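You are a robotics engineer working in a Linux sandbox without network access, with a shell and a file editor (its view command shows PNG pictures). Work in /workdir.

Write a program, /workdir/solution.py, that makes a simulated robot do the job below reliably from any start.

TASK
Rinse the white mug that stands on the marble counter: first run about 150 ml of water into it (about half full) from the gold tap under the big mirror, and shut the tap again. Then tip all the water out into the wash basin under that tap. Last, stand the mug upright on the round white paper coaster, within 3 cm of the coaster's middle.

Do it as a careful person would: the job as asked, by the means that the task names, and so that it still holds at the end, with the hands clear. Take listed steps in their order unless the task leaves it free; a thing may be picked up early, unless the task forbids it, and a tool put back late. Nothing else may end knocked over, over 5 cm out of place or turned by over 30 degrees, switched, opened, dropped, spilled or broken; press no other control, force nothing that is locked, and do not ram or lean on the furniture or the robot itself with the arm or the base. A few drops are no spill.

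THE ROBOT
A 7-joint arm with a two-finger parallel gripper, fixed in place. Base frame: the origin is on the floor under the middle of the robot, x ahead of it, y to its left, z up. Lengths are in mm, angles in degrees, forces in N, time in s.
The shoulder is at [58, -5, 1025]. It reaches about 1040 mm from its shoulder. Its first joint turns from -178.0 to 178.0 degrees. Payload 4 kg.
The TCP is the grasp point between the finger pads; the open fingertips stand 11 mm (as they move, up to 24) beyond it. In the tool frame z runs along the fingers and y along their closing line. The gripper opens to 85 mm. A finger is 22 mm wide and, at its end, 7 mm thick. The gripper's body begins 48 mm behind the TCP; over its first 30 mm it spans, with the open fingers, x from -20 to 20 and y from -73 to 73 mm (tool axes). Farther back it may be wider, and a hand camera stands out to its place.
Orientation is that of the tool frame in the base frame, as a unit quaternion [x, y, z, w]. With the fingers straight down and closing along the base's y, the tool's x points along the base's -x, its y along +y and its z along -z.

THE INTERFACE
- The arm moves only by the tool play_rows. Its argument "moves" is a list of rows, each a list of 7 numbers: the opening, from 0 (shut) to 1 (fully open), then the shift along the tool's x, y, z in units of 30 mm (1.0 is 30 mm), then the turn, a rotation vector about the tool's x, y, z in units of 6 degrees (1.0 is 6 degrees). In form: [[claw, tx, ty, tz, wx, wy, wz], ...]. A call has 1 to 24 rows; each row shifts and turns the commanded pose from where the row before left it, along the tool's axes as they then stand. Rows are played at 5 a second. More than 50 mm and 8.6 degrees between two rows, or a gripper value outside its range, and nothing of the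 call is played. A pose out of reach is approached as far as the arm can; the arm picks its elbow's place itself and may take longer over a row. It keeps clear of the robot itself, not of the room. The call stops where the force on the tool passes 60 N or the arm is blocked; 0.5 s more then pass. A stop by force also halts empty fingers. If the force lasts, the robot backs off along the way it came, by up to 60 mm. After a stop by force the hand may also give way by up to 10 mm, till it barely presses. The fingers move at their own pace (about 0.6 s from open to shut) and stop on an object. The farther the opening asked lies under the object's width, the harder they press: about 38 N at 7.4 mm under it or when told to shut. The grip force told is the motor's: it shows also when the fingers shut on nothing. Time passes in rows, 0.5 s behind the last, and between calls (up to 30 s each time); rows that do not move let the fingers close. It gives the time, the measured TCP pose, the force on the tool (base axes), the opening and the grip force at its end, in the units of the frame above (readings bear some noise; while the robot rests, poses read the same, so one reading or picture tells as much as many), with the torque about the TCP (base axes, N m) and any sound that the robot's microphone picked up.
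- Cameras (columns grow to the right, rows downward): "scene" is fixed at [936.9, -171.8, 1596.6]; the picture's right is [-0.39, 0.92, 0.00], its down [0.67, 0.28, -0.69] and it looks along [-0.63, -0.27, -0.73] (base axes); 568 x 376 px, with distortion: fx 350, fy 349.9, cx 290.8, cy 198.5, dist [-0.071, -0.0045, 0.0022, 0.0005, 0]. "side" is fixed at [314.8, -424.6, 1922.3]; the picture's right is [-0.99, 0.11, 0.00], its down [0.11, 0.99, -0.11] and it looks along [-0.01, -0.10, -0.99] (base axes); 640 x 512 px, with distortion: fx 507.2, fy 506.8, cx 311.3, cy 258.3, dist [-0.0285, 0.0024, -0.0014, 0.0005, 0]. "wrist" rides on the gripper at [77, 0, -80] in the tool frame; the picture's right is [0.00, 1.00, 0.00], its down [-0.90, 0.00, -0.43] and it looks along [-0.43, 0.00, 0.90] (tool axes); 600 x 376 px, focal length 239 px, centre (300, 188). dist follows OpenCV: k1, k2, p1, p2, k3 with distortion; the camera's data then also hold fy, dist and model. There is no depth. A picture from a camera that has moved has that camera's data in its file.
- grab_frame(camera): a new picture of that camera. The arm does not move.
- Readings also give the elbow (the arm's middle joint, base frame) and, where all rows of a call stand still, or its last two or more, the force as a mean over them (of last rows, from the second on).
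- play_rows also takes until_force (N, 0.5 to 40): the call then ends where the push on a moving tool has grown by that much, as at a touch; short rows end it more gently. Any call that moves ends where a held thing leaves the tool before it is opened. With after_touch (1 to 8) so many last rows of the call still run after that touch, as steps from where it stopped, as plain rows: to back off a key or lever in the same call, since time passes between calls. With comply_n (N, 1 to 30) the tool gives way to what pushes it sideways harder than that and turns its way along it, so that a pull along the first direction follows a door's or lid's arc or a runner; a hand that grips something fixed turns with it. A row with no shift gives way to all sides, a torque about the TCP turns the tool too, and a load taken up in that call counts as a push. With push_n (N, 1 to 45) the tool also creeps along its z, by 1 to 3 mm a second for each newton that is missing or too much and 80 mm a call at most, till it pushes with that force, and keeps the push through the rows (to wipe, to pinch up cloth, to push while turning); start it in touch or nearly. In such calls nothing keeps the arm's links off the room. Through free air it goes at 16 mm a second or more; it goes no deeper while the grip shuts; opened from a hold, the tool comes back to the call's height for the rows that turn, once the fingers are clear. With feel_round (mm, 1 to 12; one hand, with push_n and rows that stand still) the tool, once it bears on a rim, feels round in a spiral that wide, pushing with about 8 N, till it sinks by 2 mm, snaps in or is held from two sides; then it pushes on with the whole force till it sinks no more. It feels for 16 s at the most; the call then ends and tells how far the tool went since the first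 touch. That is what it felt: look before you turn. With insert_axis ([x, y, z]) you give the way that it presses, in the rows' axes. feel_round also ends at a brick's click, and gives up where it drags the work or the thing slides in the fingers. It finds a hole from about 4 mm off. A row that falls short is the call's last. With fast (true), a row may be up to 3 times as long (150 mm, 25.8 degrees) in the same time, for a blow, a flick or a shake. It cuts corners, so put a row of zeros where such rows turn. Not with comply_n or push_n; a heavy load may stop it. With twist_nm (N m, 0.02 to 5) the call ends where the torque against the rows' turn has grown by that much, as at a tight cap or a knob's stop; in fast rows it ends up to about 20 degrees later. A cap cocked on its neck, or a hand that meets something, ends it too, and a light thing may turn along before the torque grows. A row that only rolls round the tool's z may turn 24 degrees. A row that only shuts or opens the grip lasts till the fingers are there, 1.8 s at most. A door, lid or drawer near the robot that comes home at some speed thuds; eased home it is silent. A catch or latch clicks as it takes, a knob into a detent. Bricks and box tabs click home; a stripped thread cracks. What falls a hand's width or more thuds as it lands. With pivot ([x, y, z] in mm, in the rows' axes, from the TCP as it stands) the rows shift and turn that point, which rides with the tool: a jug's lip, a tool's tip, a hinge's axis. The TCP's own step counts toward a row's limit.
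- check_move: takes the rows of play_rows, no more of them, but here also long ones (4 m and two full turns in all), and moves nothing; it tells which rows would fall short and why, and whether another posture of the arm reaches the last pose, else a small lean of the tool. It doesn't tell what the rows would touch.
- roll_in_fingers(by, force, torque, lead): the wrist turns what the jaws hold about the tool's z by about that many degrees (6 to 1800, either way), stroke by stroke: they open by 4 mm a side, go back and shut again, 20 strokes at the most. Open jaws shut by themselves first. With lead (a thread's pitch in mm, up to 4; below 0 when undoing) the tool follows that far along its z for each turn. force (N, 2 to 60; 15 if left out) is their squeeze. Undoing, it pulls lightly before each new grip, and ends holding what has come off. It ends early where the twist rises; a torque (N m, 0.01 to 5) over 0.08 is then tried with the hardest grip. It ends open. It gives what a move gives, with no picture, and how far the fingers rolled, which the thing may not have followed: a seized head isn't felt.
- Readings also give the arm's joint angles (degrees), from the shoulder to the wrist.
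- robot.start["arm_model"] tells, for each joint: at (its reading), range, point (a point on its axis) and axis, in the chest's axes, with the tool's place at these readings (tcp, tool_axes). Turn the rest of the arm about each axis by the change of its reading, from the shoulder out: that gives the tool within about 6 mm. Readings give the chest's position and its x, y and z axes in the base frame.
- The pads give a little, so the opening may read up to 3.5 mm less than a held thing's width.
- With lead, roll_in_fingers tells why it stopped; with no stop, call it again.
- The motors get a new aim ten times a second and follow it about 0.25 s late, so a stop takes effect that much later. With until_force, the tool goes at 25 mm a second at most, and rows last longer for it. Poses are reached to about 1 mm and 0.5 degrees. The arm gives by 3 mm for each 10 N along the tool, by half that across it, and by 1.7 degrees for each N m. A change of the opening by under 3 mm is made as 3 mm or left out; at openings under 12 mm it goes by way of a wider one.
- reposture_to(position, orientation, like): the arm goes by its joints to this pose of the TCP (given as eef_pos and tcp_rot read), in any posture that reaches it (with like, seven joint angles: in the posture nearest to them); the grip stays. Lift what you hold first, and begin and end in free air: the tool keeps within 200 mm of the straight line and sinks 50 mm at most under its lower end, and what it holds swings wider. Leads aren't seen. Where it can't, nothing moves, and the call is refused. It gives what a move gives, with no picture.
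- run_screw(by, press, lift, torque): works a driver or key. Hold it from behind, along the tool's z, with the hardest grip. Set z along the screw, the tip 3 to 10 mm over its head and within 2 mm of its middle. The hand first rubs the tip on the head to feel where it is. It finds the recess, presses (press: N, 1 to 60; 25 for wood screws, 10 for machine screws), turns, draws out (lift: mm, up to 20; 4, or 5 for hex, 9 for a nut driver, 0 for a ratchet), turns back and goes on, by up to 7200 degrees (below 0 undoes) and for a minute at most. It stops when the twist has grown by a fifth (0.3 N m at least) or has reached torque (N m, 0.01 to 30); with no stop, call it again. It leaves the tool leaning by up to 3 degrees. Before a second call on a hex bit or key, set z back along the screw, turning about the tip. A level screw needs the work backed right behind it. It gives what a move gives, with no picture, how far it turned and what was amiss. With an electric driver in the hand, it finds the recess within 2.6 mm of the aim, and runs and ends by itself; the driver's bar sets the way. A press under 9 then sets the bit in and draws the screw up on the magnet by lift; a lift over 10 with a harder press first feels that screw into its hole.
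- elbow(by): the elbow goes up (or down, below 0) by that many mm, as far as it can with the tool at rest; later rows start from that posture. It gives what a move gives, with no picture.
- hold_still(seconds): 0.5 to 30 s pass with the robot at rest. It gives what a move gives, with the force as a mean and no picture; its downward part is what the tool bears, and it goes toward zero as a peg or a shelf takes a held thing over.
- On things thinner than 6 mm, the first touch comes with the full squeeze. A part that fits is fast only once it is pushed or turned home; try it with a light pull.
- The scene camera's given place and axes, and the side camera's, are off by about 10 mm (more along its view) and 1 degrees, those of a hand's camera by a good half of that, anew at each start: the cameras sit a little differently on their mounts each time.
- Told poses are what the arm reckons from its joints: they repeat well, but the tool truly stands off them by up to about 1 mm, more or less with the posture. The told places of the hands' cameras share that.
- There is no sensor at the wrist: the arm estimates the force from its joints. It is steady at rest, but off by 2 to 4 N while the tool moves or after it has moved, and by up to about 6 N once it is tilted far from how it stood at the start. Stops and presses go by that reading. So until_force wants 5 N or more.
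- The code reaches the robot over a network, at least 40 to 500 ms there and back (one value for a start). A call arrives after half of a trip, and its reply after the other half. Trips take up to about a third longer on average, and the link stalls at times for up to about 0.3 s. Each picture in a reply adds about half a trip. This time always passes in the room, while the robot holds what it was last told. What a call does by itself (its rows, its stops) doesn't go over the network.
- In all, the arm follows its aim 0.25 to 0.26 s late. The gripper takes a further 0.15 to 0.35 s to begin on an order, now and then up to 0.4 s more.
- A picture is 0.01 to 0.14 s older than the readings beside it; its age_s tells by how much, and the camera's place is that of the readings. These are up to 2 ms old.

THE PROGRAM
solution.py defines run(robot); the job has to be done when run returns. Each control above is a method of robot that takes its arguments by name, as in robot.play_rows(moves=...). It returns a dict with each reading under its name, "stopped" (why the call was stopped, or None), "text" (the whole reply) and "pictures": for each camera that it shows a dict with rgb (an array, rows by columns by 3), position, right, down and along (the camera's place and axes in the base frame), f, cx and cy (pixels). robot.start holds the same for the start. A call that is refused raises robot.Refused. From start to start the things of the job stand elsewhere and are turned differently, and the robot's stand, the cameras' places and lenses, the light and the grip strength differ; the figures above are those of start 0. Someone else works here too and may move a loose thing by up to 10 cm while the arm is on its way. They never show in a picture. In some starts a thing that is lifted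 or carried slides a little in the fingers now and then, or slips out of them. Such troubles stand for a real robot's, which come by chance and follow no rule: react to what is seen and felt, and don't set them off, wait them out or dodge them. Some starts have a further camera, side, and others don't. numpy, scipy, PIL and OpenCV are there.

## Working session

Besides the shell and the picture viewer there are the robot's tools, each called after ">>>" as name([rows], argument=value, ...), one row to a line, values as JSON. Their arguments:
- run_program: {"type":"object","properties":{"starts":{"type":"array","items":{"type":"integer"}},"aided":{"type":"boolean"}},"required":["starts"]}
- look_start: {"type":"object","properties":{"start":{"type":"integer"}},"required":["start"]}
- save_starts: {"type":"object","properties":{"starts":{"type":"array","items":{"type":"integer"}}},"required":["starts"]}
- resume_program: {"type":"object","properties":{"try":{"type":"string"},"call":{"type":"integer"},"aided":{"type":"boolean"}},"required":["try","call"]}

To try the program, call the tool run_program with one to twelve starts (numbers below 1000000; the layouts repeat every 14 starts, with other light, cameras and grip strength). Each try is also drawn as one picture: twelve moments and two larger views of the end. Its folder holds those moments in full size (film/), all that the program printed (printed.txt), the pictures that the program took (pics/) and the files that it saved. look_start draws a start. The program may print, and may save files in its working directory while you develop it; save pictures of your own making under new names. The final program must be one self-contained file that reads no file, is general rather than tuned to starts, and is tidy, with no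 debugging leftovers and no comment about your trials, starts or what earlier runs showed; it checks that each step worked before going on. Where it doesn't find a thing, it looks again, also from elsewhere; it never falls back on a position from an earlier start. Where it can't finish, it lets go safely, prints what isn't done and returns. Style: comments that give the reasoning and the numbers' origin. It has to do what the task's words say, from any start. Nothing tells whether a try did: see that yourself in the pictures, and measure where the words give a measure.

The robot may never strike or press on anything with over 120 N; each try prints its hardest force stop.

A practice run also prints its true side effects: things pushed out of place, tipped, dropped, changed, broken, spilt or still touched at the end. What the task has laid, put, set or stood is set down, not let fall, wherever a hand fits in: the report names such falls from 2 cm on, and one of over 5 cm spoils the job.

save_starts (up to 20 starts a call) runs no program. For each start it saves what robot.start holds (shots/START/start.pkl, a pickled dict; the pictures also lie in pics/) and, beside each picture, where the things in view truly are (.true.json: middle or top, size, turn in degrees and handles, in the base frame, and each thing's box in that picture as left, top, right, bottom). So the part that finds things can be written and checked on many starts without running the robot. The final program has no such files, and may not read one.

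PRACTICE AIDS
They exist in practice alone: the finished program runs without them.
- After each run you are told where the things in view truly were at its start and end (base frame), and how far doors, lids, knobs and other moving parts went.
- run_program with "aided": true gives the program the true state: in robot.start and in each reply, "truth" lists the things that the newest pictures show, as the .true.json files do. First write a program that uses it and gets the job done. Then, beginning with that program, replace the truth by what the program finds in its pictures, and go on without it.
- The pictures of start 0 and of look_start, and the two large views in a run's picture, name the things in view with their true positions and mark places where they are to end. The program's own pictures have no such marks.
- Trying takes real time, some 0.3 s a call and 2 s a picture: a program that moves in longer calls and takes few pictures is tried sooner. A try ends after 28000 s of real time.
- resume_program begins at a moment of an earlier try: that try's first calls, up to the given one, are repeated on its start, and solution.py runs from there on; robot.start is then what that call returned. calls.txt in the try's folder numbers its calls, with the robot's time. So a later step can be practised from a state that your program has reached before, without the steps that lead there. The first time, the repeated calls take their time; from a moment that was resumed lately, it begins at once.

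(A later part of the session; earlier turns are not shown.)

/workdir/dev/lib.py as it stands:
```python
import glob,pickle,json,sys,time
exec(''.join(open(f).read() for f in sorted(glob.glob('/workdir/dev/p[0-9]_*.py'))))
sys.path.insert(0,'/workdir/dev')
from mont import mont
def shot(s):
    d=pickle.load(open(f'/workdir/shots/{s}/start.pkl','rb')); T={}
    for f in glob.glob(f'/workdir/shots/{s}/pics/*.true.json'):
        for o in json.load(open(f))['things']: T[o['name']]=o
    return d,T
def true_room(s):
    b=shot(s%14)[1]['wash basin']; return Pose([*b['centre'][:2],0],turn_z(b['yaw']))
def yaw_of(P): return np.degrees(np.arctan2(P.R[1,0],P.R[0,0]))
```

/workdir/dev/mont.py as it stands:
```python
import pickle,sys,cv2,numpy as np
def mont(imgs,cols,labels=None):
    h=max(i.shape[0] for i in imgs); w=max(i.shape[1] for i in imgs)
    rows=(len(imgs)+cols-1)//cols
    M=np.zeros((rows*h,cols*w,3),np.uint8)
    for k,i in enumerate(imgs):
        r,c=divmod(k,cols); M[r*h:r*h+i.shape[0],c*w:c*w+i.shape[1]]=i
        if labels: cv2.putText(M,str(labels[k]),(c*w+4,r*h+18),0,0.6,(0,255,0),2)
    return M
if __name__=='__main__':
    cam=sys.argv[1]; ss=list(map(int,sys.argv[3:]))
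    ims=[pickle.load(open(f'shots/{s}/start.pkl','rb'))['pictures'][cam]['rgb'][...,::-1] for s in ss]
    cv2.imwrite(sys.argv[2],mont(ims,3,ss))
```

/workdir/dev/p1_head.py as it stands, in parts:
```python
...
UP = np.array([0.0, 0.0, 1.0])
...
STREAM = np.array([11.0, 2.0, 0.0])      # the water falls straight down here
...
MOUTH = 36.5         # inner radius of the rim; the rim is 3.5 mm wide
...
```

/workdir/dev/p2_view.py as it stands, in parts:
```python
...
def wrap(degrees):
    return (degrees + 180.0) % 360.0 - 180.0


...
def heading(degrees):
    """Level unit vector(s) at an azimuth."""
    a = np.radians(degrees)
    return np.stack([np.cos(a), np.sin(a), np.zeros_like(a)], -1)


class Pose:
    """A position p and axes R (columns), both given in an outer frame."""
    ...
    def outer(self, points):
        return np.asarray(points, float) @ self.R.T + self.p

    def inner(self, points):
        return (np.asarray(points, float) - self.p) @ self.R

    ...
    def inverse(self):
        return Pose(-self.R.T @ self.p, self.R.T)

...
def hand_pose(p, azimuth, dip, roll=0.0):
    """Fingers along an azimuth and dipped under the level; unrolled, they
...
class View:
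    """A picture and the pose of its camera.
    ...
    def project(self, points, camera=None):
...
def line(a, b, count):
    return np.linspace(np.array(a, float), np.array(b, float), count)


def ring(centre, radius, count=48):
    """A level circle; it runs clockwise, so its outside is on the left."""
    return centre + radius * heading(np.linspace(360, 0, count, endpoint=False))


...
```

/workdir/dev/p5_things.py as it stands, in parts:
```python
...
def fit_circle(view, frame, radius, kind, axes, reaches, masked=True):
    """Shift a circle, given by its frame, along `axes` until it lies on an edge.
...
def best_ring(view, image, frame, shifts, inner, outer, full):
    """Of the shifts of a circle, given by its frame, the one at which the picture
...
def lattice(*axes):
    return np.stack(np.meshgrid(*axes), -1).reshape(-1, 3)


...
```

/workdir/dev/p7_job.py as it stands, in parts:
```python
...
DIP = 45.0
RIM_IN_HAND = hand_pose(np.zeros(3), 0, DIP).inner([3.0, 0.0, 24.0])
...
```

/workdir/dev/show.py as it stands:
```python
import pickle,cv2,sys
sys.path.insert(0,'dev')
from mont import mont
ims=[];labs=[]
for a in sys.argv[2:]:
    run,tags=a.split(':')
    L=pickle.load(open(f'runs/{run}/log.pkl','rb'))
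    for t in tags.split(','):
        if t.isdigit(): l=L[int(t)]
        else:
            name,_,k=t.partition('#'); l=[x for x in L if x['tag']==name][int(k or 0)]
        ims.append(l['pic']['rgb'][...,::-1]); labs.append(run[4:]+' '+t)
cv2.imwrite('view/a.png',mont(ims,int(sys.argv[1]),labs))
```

```bash
cd /workdir && ls runs/012_start0 && cut -c1-190 runs/012_start0/trace.txt | grep -v "TRUE knob" | grep -v "TRUE coaster" | sed -n 1,260p
```

```text
calls.txt
film
film.png
fit.pkl
log.pkl
pics
printed.txt
solution.py
trace.txt
0.0 > find_room 
8.9 play_ 1 [ 408.  -210.6 1190.4] az180 F [1.3, -0.8, 1.1] w 85.1 0.0 q [-17, 14, 21, 65, -5, 102, -144]  
8.9    rough_room #-1 [ 174. -612.    0.] az180 4.56
15.8 repos 0 [-2.0000e-01 -2.0030e+02  1.1504e+03] az90 F [2.9, 1.3, -0.1] w 85.1 0.0 q [-61, -4, 5, 99, 14, 58, -29]  
15.8    TRUE #0 mug [-362.  -196.   914.5] h0 tilt 0
15.8    rough_room #0 [ 162. -612.    0.] az180 1.01
15.8    fit_room #0 [ 170.8 -624.3    0. ] az180 [-2.2 -3.6 -2.6] az-0 0.87
25.2 repos 0 [-130.  -169.7 1100.1] az155 F [1.3, 2.0, -2.1] w 85.1 0.0 q [-81, 11, -1, 96, -38, 55, 72]  
25.2    TRUE #1 mug [-364.9 -208.8  914.5] h0 tilt 0
28.3 repos 0 [-380.4 -169.9 1099.3] az155 F [1.0, 1.1, -0.5] w 85.1 0.1 q [-50, 26, 0, 75, -21, 46, 35]  
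28.3    TRUE #2 mug [-364.9 -208.8  914.5] h0 tilt 0
31.5 repos 0 [ 130.3  -60.  1079.9] az90 F [1.3, 1.8, -2.1] w 85.1 0.0 q [-92, 10, 1, 102, -5, 27, 7]  
31.5    TRUE #3 mug [-364.9 -208.8  914.5] h0 tilt 0
31.5    fit_room #3 [ 170.1 -622.5    0. ] az-180 [-2.3 -3.9 -2.4] az-0 0.86
31.5    find_mug #3 [-364.  -206.1  915. ]
31.5    find_mug #3 [-366.4 -207.7  915. ]
31.5    find_mug #3 [-364.6 -207.8  915. ]
31.5    find_mug #3 None
31.5 > fill 
31.5 > turn_knob 20 1.00
34.0 repos 0 [ 129.2  -59.9 1080. ] az90 F [2.3, 1.8, -2.5] w 85.1 0.2 q [-93, 10, 0, 103, -6, 27, 8]  
36.2 play_ 7 [111.1 143.1 917.1] az90 F [1.8, 0.5, -0.7] w 68.0 0.1 q [-89, 45, 2, 76, -6, 18, 6]  
38.7 play_ 5 [111.  172.4 883.6] az90 F [1.5, 1.8, -0.8] w 68.0 0.1 q [-89, 51, 2, 71, -7, 18, 6]  
40.1 play_ 1 [110.8 172.1 883.3] az91 F [1.64, 1.85, -0.5] w 50.9 37.4 q [-89, 51, 2, 71, -7, 18, 6]  
42.6 play_ 7 [111.4 172.3 883.3] az110 F [1.4, 2.3, -0.9] w 50.9 37.6 q [-106, 56, -21, 66, -3, 25, 32]  
44.0 play_ 1 [111.4 172.3 883.2] az110 F [1.11, 2.38, -0.64] w 68.5 0.0 q [-106, 56, -21, 65, -3, 25, 32]  
45.6 play_ 4 [144.2  81.3 998.1] az110 F [1.1, 1.4, -1.3] w 68.5 0.2 q [-117, 38, -28, 79, -4, 30, 33]  
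47.3 play_ 5 [119.8 -70.2 980. ] az140 F [0.4, 1.5, -1.8] w 85.1 0.0 q [-157, 53, -69, 103, -6, 27, 76]  
47.3    TRUE #4 mug [-366.4 -205.6  914.5] h-0 tilt 0
48.9 hold_ 0 [119.4 -70.4 980. ] az140 F [-0.82, 1.75, -1.86] w 85.1 0.2 q [-157, 53, -69, 103, -6, 27, 76]  
48.9    TRUE #5 mug [-366.4 -205.6  914.5] h-0 tilt 0
48.9    stream_flicker #5 0.95
48.9 < turn_knob False knob 19.8
48.9 > take 
50.1 play_ 1 [ 119.3 -110.3  980.1] az140 F [0.6, 2.8, -3.3] w 85.1 0.0 q [-163, 52, -72, 110, -7, 25, 77]  
51.4 play_ 3 [ 119.2 -110.  1100.4] az140 F [-0.4, 1.4, -2.8] w 85.1 0.1 q [-167, 40, -79, 99, -11, 41, 70]  
62.2 repos 0 [-281.9 -237.5 1099.8] az160 F [0.2, 1.5, -2.2] w 85.1 0.0 q [-54, 10, 7, 103, 133, -40, -110]  
63.1 play_ 1 [-281.9 -237.5 1056.5] az160 F [0.2, 1.1, -1.6] w 85.1 0.0 q [-58, 12, 2, 108, 126, -34, -100]  
63.1    TRUE #6 mug [-366.4 -205.6  914.5] h-0 tilt 0
63.1    find_mug #6 [-365.  -205.3  915. ]
63.1    find_handle #6 0.00
64.7 play_ 2 [-288.9 -232.6  969.3] az160 F [-0.5, 2.5, -1.2] w 85.1 0.2 q [-74, 23, -20, 115, 109, -19, -78]  
64.7    TRUE #7 mug [-366.4 -205.6  914.5] h-0 tilt 0
64.7    find_mug #7 [-365.1 -205.3  915. ]
66.0 play_ 1 [-315.  -223.   940.5] az160 F [-0.3, 1.8, -1.4] w 85.1 0.0 q [-74, 29, -24, 112, 101, -14, -70]  
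66.0    TRUE #8 mug [-366.4 -205.6  914.5] h-0 tilt 0
66.0    find_mug #8 [-365.  -205.4  915. ]
70.0 play_ 7 [-362.5 -206.1  890.5] az160 F [0.5, 1.1, -0.9] w 85.1 0.2 q [-68, 39, -24, 107, 78, -9, -46]  
70.0    TRUE #9 mug [-366.4 -205.6  914.5] h-0 tilt 0
70.0    find_held_rim #9 None
71.2 play_ 1 [-362.3 -205.9  891.1] az160 F [0.44, 1.16, -0.91] w 85.1 0.0 q [-68, 39, -24, 107, 78, -9, -46]  
73.1 play_ 5 [-288.6 -232.5  969.2] az160 F [-0.5, 2.5, -1.8] w 85.1 0.0 q [-73, 23, -18, 115, 108, -20, -77]  
73.1 ! take the mug did not come between the fingers
73.1 ! fill the mug did not come between the fingers
73.1 > fill 
73.1 > take 
74.2 play_ 2 [-282.1 -235.9 1055.4] az160 F [0.1, 1.4, -2.0] w 85.1 0.1 q [-58, 13, 2, 108, 125, -34, -100]  
74.2    TRUE #10 mug [-366.4 -205.6  914.5] h-0 tilt 0
74.2    find_mug #10 [-365.3 -205.5  915. ]
74.2    find_handle #10 0.00
75.8 play_ 2 [-290.  -233.6  969.2] az160 F [0.7, 1.7, -1.0] w 85.1 0.0 q [-73, 23, -19, 115, 108, -20, -77]  
75.8    TRUE #11 mug [-366.4 -205.6  914.5] h-0 tilt 0
75.8    find_mug #11 [-364.9 -205.5  915. ]
77.2 play_ 1 [-316.2 -223.5  939.7] az160 F [-0.2, 1.7, -1.5] w 85.1 0.0 q [-72, 29, -22, 112, 100, -15, -69]  
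77.2    TRUE #12 mug [-366.4 -205.6  914.5] h-0 tilt 0
77.2    find_mug #12 [-365.  -205.2  915. ]
81.1 play_ 8 [-362.8 -206.1  891. ] az160 F [0.8, 1.7, -1.7] w 85.1 0.0 q [-68, 39, -23, 107, 78, -10, -46]  
81.1    TRUE #13 mug [-366.4 -205.6  914.5] h-0 tilt 0
81.1    find_held_rim #13 None
82.4 play_ 1 [-362.6 -206.1  891.1] az160 F [0.86, 1.63, -1.66] w 85.1 0.1 q [-68, 39, -23, 107, 78, -10, -46]  
84.3 play_ 5 [-288.8 -232.9  968.8] az160 F [1.2, 1.9, -1.7] w 85.1 0.0 q [-75, 23, -21, 115, 108, -19, -77]  
84.3 ! take the mug did not come between the fingers
84.3 ! fill the mug did not come between the fingers
84.3 > fill 
84.3 > take 
85.6 play_ 2 [-282.4 -235.2 1056.5] az160 F [0.5, 2.9, -2.4] w 85.1 0.1 q [-58, 13, 1, 108, 126, -34, -101]  
85.6    TRUE #14 mug [-366.4 -205.6  914.5] h-0 tilt 0
85.6    find_mug #14 [-365.3 -205.7  915. ]
85.6    find_handle #14 0.00
87.2 play_ 2 [-289.5 -233.9  969.2] az160 F [0.3, 0.8, -1.9] w 85.1 0.2 q [-74, 23, -21, 115, 108, -19, -77]  
87.2    TRUE #15 mug [-366.4 -205.6  914.5] h-0 tilt 0
87.2    find_mug #15 [-365.2 -205.9  915. ]
88.6 play_ 1 [-316.  -224.2  940.5] az160 F [-0.4, 1.2, -2.1] w 85.1 0.1 q [-74, 29, -24, 113, 99, -13, -68]  
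88.6    TRUE #16 mug [-366.4 -205.6  914.5] h-0 tilt 0
88.6    find_mug #16 [-365.  -205.5  915. ]
92.5 play_ 7 [-362.  -206.4  891. ] az160 F [-0.3, 0.9, -1.1] w 85.1 0.0 q [-67, 39, -22, 107, 76, -10, -45]  
92.5    TRUE #17 mug [-366.4 -205.6  914.5] h-0 tilt 0
92.5    find_held_rim #17 [-365.  -205.9  914.5]
94.5 play_ 1 [-361.8 -206.4  891.4] az160 F [-0.12, 0.69, -1.07] w 78.4 37.7 q [-67, 38, -22, 108, 76, -10, -44]  
95.9 play_ 3 [-361.4 -206.1  916.3] az160 F [0.8, 0.2, -4.5] w 78.4 37.6 q [-69, 36, -24, 106, 97, -9, -66]  
95.9    held-nominal (f,s,u) [ 0.3  0.2 -0.4] w 78.4
101.2 play_ 23 [ 98.5 -29.3 797.9] az160 F [0.2, 1.0, -5.6] w 77.1 33.4 q [-112, 57, -3, 83, 126, -56, -52]  
101.2 > see_held 
101.2    TRUE #18 mug [ 94.1 -29.1 821.5] h4 tilt 1
101.2    find_held_rim #18 [ 95.2 -28.4 820.8]
101.2    held-nominal (f,s,u) [ 0.4  0.4 -1.1] w 77.1
101.2    find_water #18 0.00
101.2 > catch_water [ 95.6 -28.8 822. ] 150.00
103.1 play_ 4 [ 90.4 -26.3 800. ] az160 F [0.8, 2.1, -6.3] w 77.1 33.4 q [-123, 69, -12, 79, 117, -67, -37]  
104.4 play_ 3 [ 1.730e+01 -4.000e-01  7.994e+02] az160 F [-1.5, 1.8, -5.6] w 77.1 33.6 q [-117, 69, -15, 80, 112, -61, -37]  
106.1 hold_ 0 [ 1.700e+01 -4.000e-01  7.996e+02] az160 F [-0.76, 1.92, -5.99] w 77.1 33.9 q [-117, 69, -15, 80, 112, -61, -37]  
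107.8 hold_ 0 [ 1.700e+01 -4.000e-01  7.994e+02] az160 F [-0.79, 1.92, -6.35] w 77.1 33.6 q [-117, 69, -15, 80, 112, -61, -37]  
109.5 hold_ 0 [ 1.700e+01 -4.000e-01  7.994e+02] az160 F [-0.79, 1.94, -6.61] w 77.1 33.3 q [-117, 69, -15, 80, 112, -61, -37]  
111.2 hold_ 0 [ 1.700e+01 -4.000e-01  7.993e+02] az160 F [-0.78, 1.94, -6.87] w 77.1 34.1 q [-117, 69, -15, 80, 112, -61, -37]  
112.8 hold_ 0 [ 1.690e+01 -4.000e-01  7.993e+02] az160 F [-0.82, 1.93, -7.12] w 77.1 33.4 q [-117, 69, -15, 80, 112, -61, -37]  
114.9 play_ 7 [ 98.7 -30.2 799. ] az160 F [0.6, 2.0, -5.5] w 77.1 34.3 q [-112, 56, -2, 83, 125, -57, -50]  
114.9 < catch_water 152.86 knob 19.8
114.9 > take 
114.9    held-nominal (f,s,u) [ 0.4  0.4 -1.1] w 77.1
117.4 play_ 8 [ 98.8 -29.6 799.5] az160 F [0.3, 0.9, -5.9] w 77.1 34.6 q [-112, 56, -3, 83, 126, -56, -52]  
117.4 > see_held 
117.4    TRUE #19 mug [ 94.1 -28.8 816.5] h6 tilt 0
117.4    find_held_rim #19 [ 95.2 -28.9 816.2]
117.4    held-nominal (f,s,u) [ 0.6  0.6 -7.3] w 77.1
117.4    find_water #19 141.78
117.4 > park 
120.5 play_ 10 [ -51.2 -121.1  783.1] az160 F [-1.6, 1.3, -6.3] w 77.1 34.2 q [-107, 51, -16, 109, 105, -33, -33]  
120.5 > see_held 
120.5    TRUE #20 mug [ -56.1 -120.4  800.5] h6 tilt 0
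120.5    find_held_rim #20 None
120.5    held-nominal (f,s,u) [ 0.6  0.6 -7.3] w 77.1
120.5 > set_down [ -55. -120.  775.] 160.00
121.8 play_ 1 [ -50.6 -120.6  768.3] az160 F [0.7, 0.4, -6.9] w 77.1 34.3 q [-107, 53, -16, 109, 104, -32, -30]  
123.4 play_ 2 [ -51.1 -120.2  757.6] az160 F [0.3, 0.2, -5.1] w 77.1 34.5 q [-107, 55, -16, 109, 102, -32, -28] stopped in row 2: the force on the tool changed by as much as was asked; the c
124.7 play_ 1 [ -51.1 -120.6  757.9] az160 F [0.37, 0.32, -2.39] w 85.1 0.0 q [-107, 55, -16, 109, 102, -32, -28]  
126.4 play_ 5 [  22.3 -148.9  836.2] az160 F [-0.7, 2.3, -1.2] w 85.1 0.0 q [-113, 42, -9, 112, 115, -44, -38]  
126.4 > turn_knob -5 0.60
128.5 play_ 6 [  22.7 -151.5 1100.3] az160 F [0.1, 1.8, -3.4] w 85.1 0.0 q [-109, 16, -3, 94, 134, -73, -78]  
129.3 play_ 1 [  22.8 -148.7 1099.9] az160 F [0.6, 1.6, -2.6] w 85.1 0.0 q [-109, 17, -3, 93, 134, -73, -78]  
139.1 repos 0 [ 129.9  -59.9 1079.8] az110 F [0.6, 2.2, -2.5] w 85.1 0.0 q [-102, 13, 2, 99, -36, 38, 56]  
141.3 play_ 7 [121.2 144.8 917.7] az110 F [-0.7, 2.4, -1.0] w 68.5 0.1 q [-97, 48, 1, 72, -39, 30, 56]  
143.8 play_ 5 [111.6 172.2 883. ] az110 F [1.3, 2.2, -0.9] w 68.5 0.1 q [-96, 54, 1, 66, -38, 29, 55]  
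145.1 play_ 1 [111.6 171.8 883.7] az110 F [1.58, 3.05, -0.61] w 50.9 37.9 q [-96, 53, 1, 66, -38, 29, 55]  
147.7 play_ 9 [110.6 172.5 883.2] az91 F [2.9, 1.7, -0.5] w 50.9 37.7 q [-82, 52, 18, 71, -39, 22, 31] stopped in row 9: the torque grew by the amount asked; the commanded pose is now the me
149.2 play_ 1 [111.  171.3 883.4] az91 F [1.88, 1.12, -1.08] w 68.5 0.0 q [-82, 52, 18, 71, -40, 21, 31]  
150.7 play_ 4 [111.9  74.  997.8] az91 F [1.5, 2.0, -0.6] w 68.5 0.1 q [-77, 32, 22, 87, -34, 25, 30]  
153.3 play_ 7 [119.2 -71.  981.3] az140 F [0.1, 1.3, -2.1] w 85.1 0.0 q [-146, 40, -44, 103, -46, 37, 109]  
153.3    TRUE #21 mug [ -56.1 -119.4  774.5] h6 tilt 0
154.8 hold_ 0 [119.  -70.1 981.3] az140 F [0.85, 1.94, -2.12] w 85.1 0.0 q [-146, 40, -44, 103, -46, 37, 109]  
154.8    TRUE #22 mug [ -56.1 -119.4  774.5] h6 tilt 0
154.8    stream_flicker #22 0.90
154.8 < turn_knob False knob 1.4
154.8 > search_coaster 
156.0 play_ 1 [ 118.6 -110.7  982.9] az140 F [-0.1, 2.9, -1.5] w 85.1 0.1 q [-152, 37, -47, 110, -48, 36, 113]  
157.4 play_ 3 [ 117.4 -109.8 1101.7] az140 F [-0.3, 2.2, -1.0] w 85.1 0.0 q [-152, 24, -45, 99, -45, 54, 97]  
161.6 repos 0 [-130.  -169.7 1099.9] az155 F [0.8, 1.2, -2.0] w 85.1 0.1 q [-80, 11, 0, 97, -38, 55, 73]  
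161.6    TRUE #23 mug [ -56.1 -119.4  774.5] h6 tilt 0
161.6    find_coaster #23 [-507. -183.  820.]
161.6 > tip_out 
161.6 > take 
173.0 repos 0 [  28.  -149.9 1099.8] az160 F [-0.6, 2.8, -2.3] w 85.1 0.0 q [-104, 17, 4, 93, 132, -75, -76]  
174.7 play_ 5 [  28.  -149.8  915.7] az160 F [0.5, 1.4, -2.3] w 85.1 0.0 q [-106, 32, 2, 110, 120, -56, -49]  
174.7    TRUE #24 mug [ -56.1 -119.4  774.5] h6 tilt 0
174.7    find_mug #24 [ -54.9 -119.8  775. ]
174.7    find_handle #24 6.00
176.2 play_ 2 [  22.1 -145.9  829. ] az161 F [0.7, 1.7, -2.3] w 85.1 0.2 q [-108, 43, -2, 111, 112, -48, -35]  
176.2    TRUE #25 mug [ -56.1 -119.4  774.5] h6 tilt 0
176.2    find_mug #25 [ -55.  -119.8  775. ]
177.6 play_ 1 [  -4.7 -137.4  800.2] az161 F [-0.2, 1.1, -2.6] w 85.1 0.1 q [-105, 47, -4, 111, 107, -44, -32]  
177.6    TRUE #26 mug [ -56.1 -119.4  774.5] h6 tilt 0
177.6    find_mug #26 [ -54.9 -120.1  775. ]
181.5 play_ 7 [ -52.3 -120.7  751.6] az161 F [0.3, 1.2, -1.0] w 85.1 0.0 q [-102, 55, -8, 108, 98, -37, -26]  
181.5    TRUE #27 mug [ -56.1 -119.4  774.5] h6 tilt 0
181.5    find_held_rim #27 [ -54.7 -120.   774.5]
183.6 play_ 1 [ -51.9 -120.8  751.6] az161 F [0.14, 1.28, -1.16] w 77.1 37.9 q [-102, 55, -8, 108, 99, -37, -26]  
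184.9 play_ 3 [ -52.1 -120.5  776.8] az161 F [0.8, 2.2, -6.1] w 77.1 37.8 q [-101, 51, -7, 109, 101, -39, -30]  
184.9    held-nominal (f,s,u) [ 0.   0.3 -0.6] w 77.1
186.2 play_ 2 [ -57.2 -130.5  826.7] az160 F [0.4, 1.8, -5.8] w 77.1 37.7 q [-100, 44, -6, 112, 104, -40, -37]  
186.2 > see_held 
186.2    TRUE #28 mug [ -61.1 -129.   850.5] h5 tilt 0
186.2    find_held_rim #28 [ -60.3 -129.3  849.7]
186.2    held-nominal (f,s,u) [ 0.3 -0.  -1. ] w 77.1
189.0 play_ 9 [ -56.9 -130.2  826.9] az160 F [-0.6, 1.6, -6.7] w 77.1 37.5 q [-97, 44, -1, 112, 100, -45, -93]  
194.5 play_ 24 [ -56.8 -130.1  826.9] az160 F [0.5, 1.2, -5.8] w 77.1 37.8 q [-108, 58, -5, 112, 91, -65, -156]  
195.8 play_ 3 [ -57.1 -130.8  827.2] az160 F [0.9, 0.8, -5.8] w 77.1 36.6 q [-110, 60, -6, 112, 91, -67, -163]  
199.1 hold_ 0 [ -57.2 -130.6  827.3] az160 F [0.88, 0.79, -5.7] w 77.1 37.3 q [-110, 60, -6, 112, 91, -67, -163]  
204.2 play_ 22 [ -56.9 -130.2  827.3] az160 F [1.5, 1.1, -4.4] w 77.1 36.7 q [-100, 44, -6, 112, 104, -40, -38]  
204.2 > see_held 
204.2    TRUE #29 mug [ -61.1 -129.   850.5] h5 tilt 1
204.2    find_held_rim #29 [ -59.8 -129.3  850.4]
204.2    held-nominal (f,s,u) [-0.   0.3 -0.9] w 77.1
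204.2    find_water #29 0.00
204.2 > place 
204.2 > take 
204.2    held-nominal (f,s,u) [-0.   0.3 -0.9] w 77.1
207.9 play_ 13 [-316.2 -252.2  917.4] az160 F [0.4, 1.2, -5.5] w 77.1 36.8 q [-65, 29, -16, 118, 73, -16, -44]  
207.9 > see_held 
207.9    TRUE #30 mug [-320.5 -251.4  940.5] h5 tilt 0
207.9    find_held_rim #30 None
207.9    held-nominal (f,s,u) [-0.   0.3 -0.9] w 77.1
207.9    find_coaster #30 [-506. -180.  820.]
210.2 play_ 2 [-361.8 -231.9  916.8] az160 F [0.8, 1.8, -4.2] w 77.1 37.0 q [-65, 34, -22, 110, 81, -9, -53]  
210.2 > see_held 
210.2    TRUE #31 mug [-366.4 -231.3  940.5] h5 tilt 0
210.2    find_held_rim #31 None
210.2    held-nominal (f,s,u) [-0.   0.3 -0.9] w 77.1
210.2    find_coaster #31 [-507. -181.  820.]
213.4 play_ 6 [-502.7 -180.5  918.3] az160 F [0.5, 2.1, -3.8] w 77.1 37.3 q [-38, 44, 7, 82, 116, -22, -104]  
213.4 > see_held 
213.4    TRUE #32 mug [-507.3 -179.9  941.5] h5 tilt 0
213.4    find_held_rim #32 [-505.9 -180.1  941. ]
213.4    held-nominal (f,s,u) [ 0.   0.7 -1.3] w 77.1
213.4 > set_down [-507. -181.  915.] 160.00
214.8 play_ 1 [-503.2 -181.1  903.5] az160 F [0.7, 1.8, -4.0] w 77.1 37.4 q [-40, 46, 4, 83, 114, -20, -101]  
216.6 play_ 2 [-502.5 -180.1  892.4] az160 F [1.5, 2.1, -2.2] w 77.1 37.3 q [-40, 47, 3, 83, 112, -19, -98] stopped in row 2: the force on the tool changed by as much as was asked; the comma
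218.6 play_ 1 [-503.  -181.6  891. ] az160 F [0.66, 2.12, -0.95] w 85.1 0.1 q [-40, 47, 3, 83, 112, -18, -98]  
220.5 play_ 5 [-430.2 -209.2  967.4] az160 F [-0.8, 1.5, -0.9] w 85.1 0.0 q [-41, 33, 6, 95, 114, -23, -99]  
221.8 play_ 3 [-343.  -240.5  965.5] az160 F [0.5, 1.6, -1.9] w 85.1 0.1 q [-53, 24, -2, 111, 101, -21, -78]  
221.8    TRUE #33 mug [-507.3 -179.9  915.5] h5 tilt 0
221.8    find_mug #33 [-506.1 -179.9  915. ]
221.8    find_coaster #33 None
221.8 > search_coaster 
223.7 play_ 3 [-343.4 -241.8 1099.3] az160 F [0.6, 0.2, -0.9] w 85.1 0.0 q [-31, 14, 26, 98, 130, -40, -114]  
234.4 repos 0 [-130.1 -169.5 1099.7] az155 F [0.8, 1.8, -1.4] w 85.1 0.0 q [-79, 11, 1, 97, -38, 55, 73]  
234.4    TRUE #34 mug [-507.3 -179.9  915.5] h5 tilt 0
234.4    find_coaster #34 [-501. -181.  820.]
```

```bash
cd /workdir && python3 dev/show.py 3 012_start0:9,13,17,20,30,31,4,5,33
```

```text
(no output)
```

View /workdir/view/a.png

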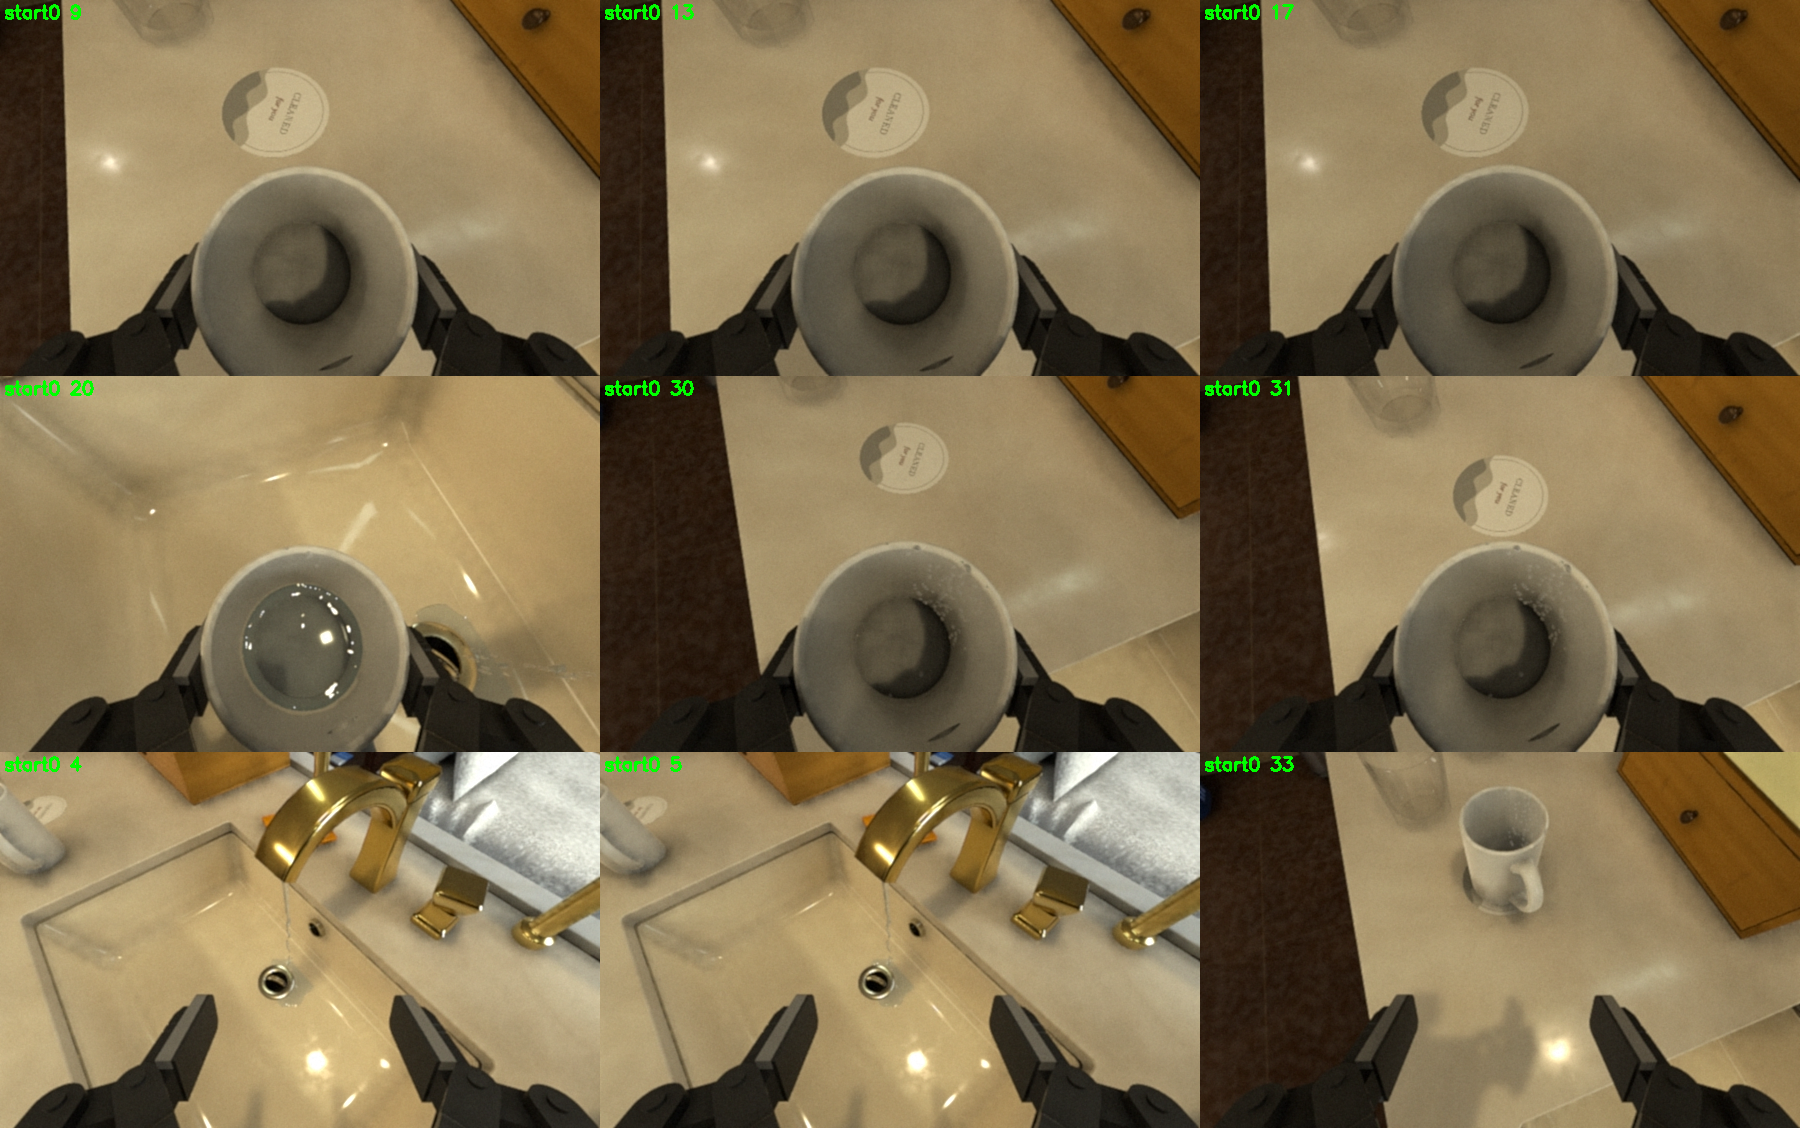

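```bash
cd /workdir && cat > dev/t_run.py <<'E'
from lib import *
def load(r):
    L=pickle.load(open(f'/workdir/runs/{r}/log.pkl','rb')); f=pickle.load(open(f'/workdir/runs/{r}/fit.pkl','rb')); out=[]; room=Pose(f[0],f[1]); I=room.inverse()
    for l in L:
        if l['cam']=='wrist':
            v=View(l['pic'],I@Pose(l['p'],l['R'])); v.camera=I@v.camera@Pose(f[2],f[3])
        else:
            v=View(l['pic']); v.camera=I@v.camera
        v.cam=l['cam']; v.rgb=l['pic']['rgb']; v.truth={o['name']:o for o in (l['truth'] or [])}
        v.mug=v.coaster=None; v.t=l['t']
        if 'mug' in v.truth:
            m=v.truth['mug']; a=m['yaw']-yaw_of(room); v.mug=room.inner(m['centre'])-19*heading(a)+[0,0,47.5]; v.handle=wrap(a); v.tilt=m['tilt']
        if 'paper coaster' in v.truth: v.coaster=room.inner(v.truth['paper coaster']['centre'])
        out.append(v)
    return room,out
def draw(v,pts,col=(0,0,255),im=None,s=1):
    im=cv2.resize(v.rgb[...,::-1].copy(),None,fx=s,fy=s,interpolation=cv2.INTER_CUBIC) if im is None else im
    for p in (v.project(pts)+.5)*s-.5:
        if abs(p).max()<5000: cv2.circle(im,(int(round(p[0])),int(round(p[1]))),1,col,-1)
    return im
E
cat > /tmp/a.py <<'E'
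import sys; sys.path.insert(0,'/workdir/dev')
from t_run import *
room,V=load('012_start0'); ims=[]
M=hand_pose(np.zeros(3),0,DIP).R.T
for k in (9,13,17,20,30,31,32):
    v=V[k]; ex=v.tool@Pose(RIM_IN_HAND,M)
    shifts = lattice(np.arange(-20, 21, 2.0), np.arange(-20, 21, 2.0), np.arange(-28, 9, 4.0)) @ ex.R.T
    frame, votes = best_ring(v, v.light, ex, shifts, MOUTH - 2, MOUTH + 1.5, 0.1)
    c,share=fit_circle(v, frame, MOUTH, 'step', np.eye(3), (8, 4, 3), masked=False)
    print(k,(frame.p-v.mug).round(1),round(votes,2),(c-v.mug).round(1),round(share,2))
    if k in (9,20,30,17):
        im=draw(v,Pose(c,ex.R).outer(ring(np.zeros(3),MOUTH,72)),s=3); im=draw(v,Pose(v.mug,ex.R).outer(ring(np.zeros(3),40.2,72)),(0,255,0),im,3); ims.append(im[450:,500:1330])
cv2.imwrite('/workdir/view/a.png',mont(ims,2,['']*4))
E
python3 /tmp/a.py
```

```text
9 [ 4.8 -0.8  4. ] 0.75 [ 3.6 -1.2  4.8] 0.43
13 [ -5.2 -10.1 -27.5] 0.77 [ -6.4 -12.3 -29.1] 0.43
17 [ 2.8 -2.4  0.5] 0.81 [ 1.4 -0.3 -0. ] 0.64
20 [ 2.   0.4 -1.4] 0.72 [ 0.9  0.3 -0.4] 0.76
30 [ 14.7 -15.5   8.9] 0.76 [ 15.6 -17.5   6.3] 0.25
31 [ 15.9 -13.4   8.3] 0.75 [ 17.1 -15.3   9.2] 0.22
32 [ 10.7 -15.5   0.8] 0.77 [ 12.9 -18.   -1.2] 0.25
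```

View /workdir/view/a.png

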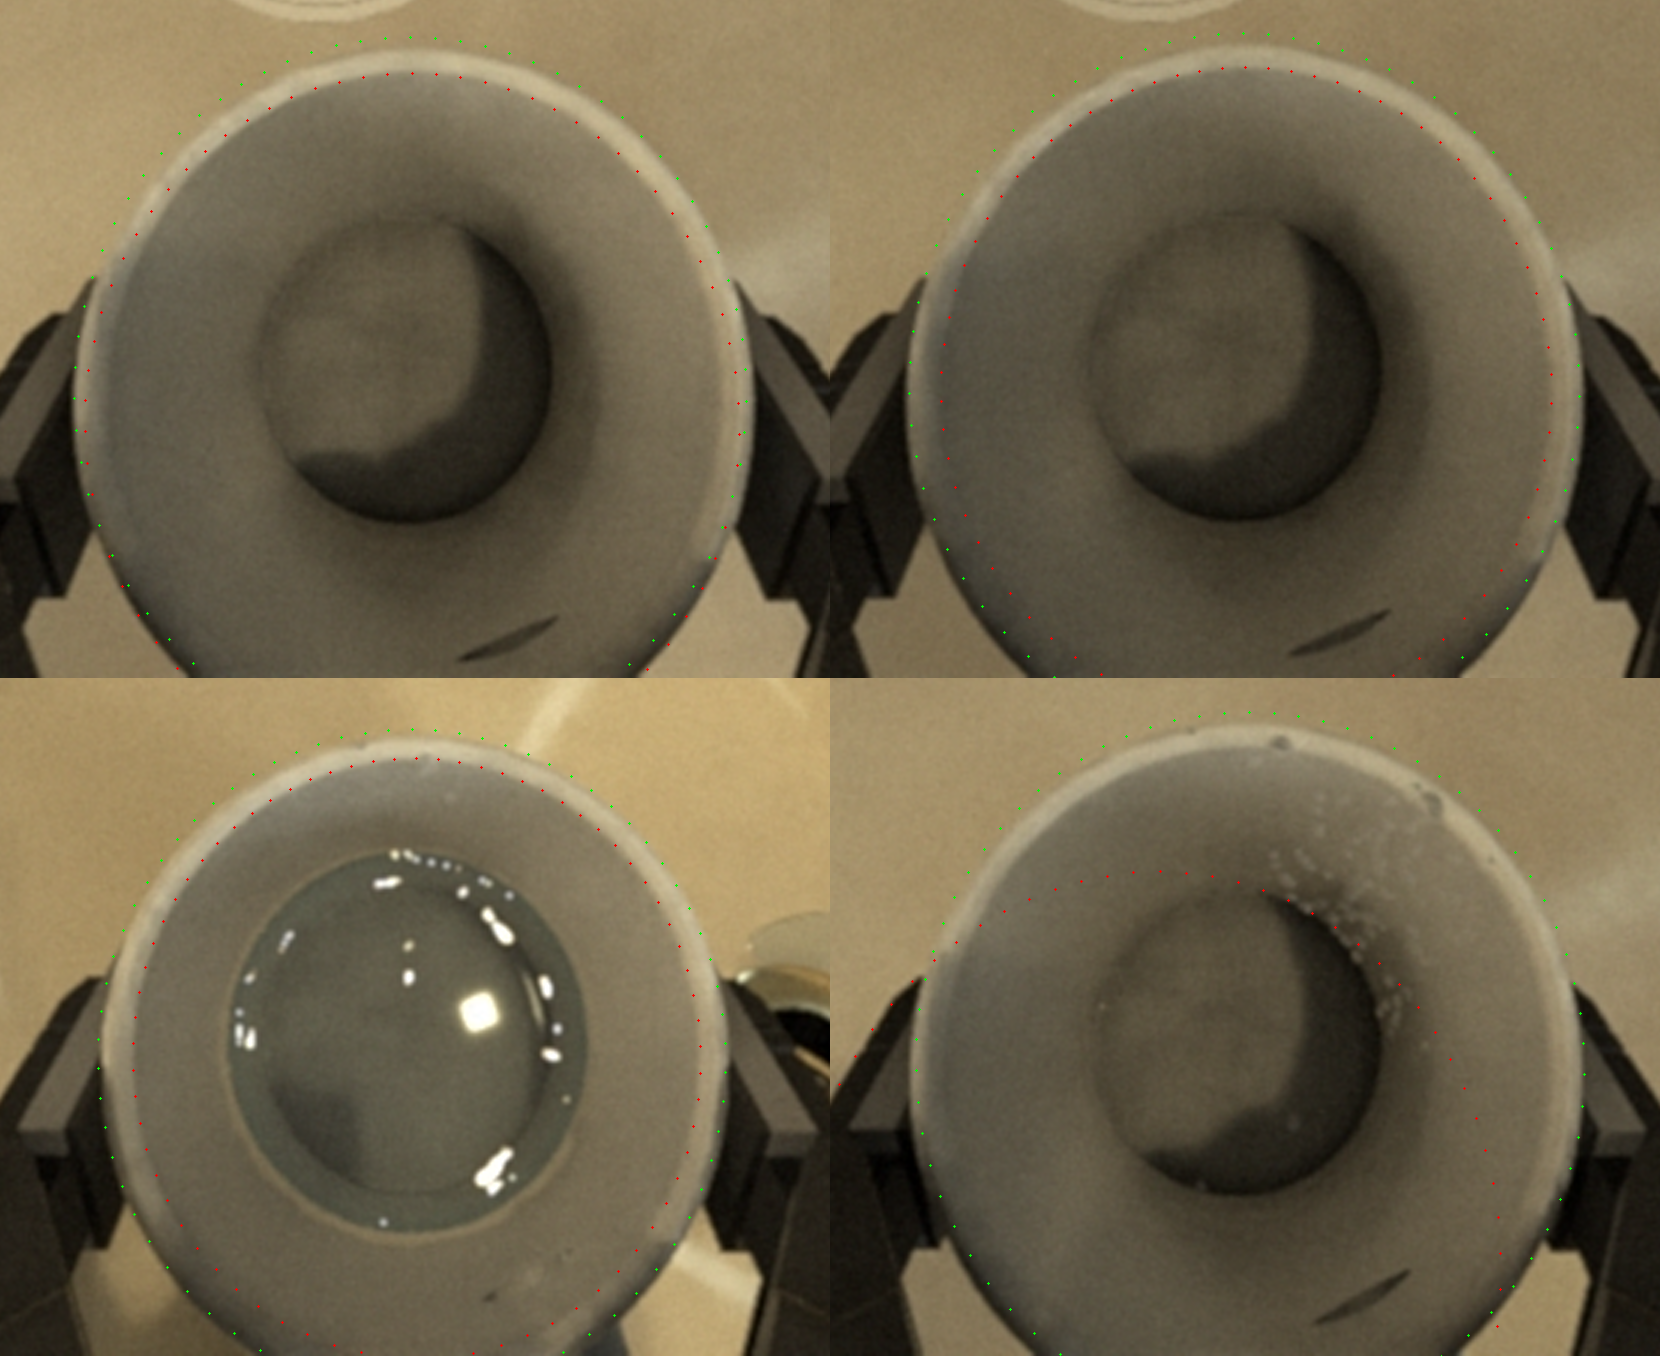

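```bash
cd /workdir; grep -rhi "sound\|hear" runs/*/printed.txt runs/*/trace.txt | head; cat > /tmp/a.py <<'E'
import sys; sys.path.insert(0,'/workdir/dev')
from t_run import *
ims=[]
for r,ks in (('012_start0',(4,5,21)),('012_start12',(4,5,-1))):
    room,V=load(r)
    for k in ks:
        v=V[k]
        im=draw(v,line(STREAM+935*UP,STREAM+680*UP,4),s=4)[400:1100,1000:1300]
        w=cv2.resize(np.clip((v.warmth-np.median(v.warmth[150:200,270:310]))*500+128,0,255).astype(np.uint8),None,fx=4,fy=4)[400:1100,1000:1300]
        ims.append(np.hstack([im,cv2.cvtColor(w,cv2.COLOR_GRAY2BGR)]))
cv2.imwrite('/workdir/view/a.png',mont(ims,3,['']*6))
E
python3 /tmp/a.py
```

```text
(no output)
```

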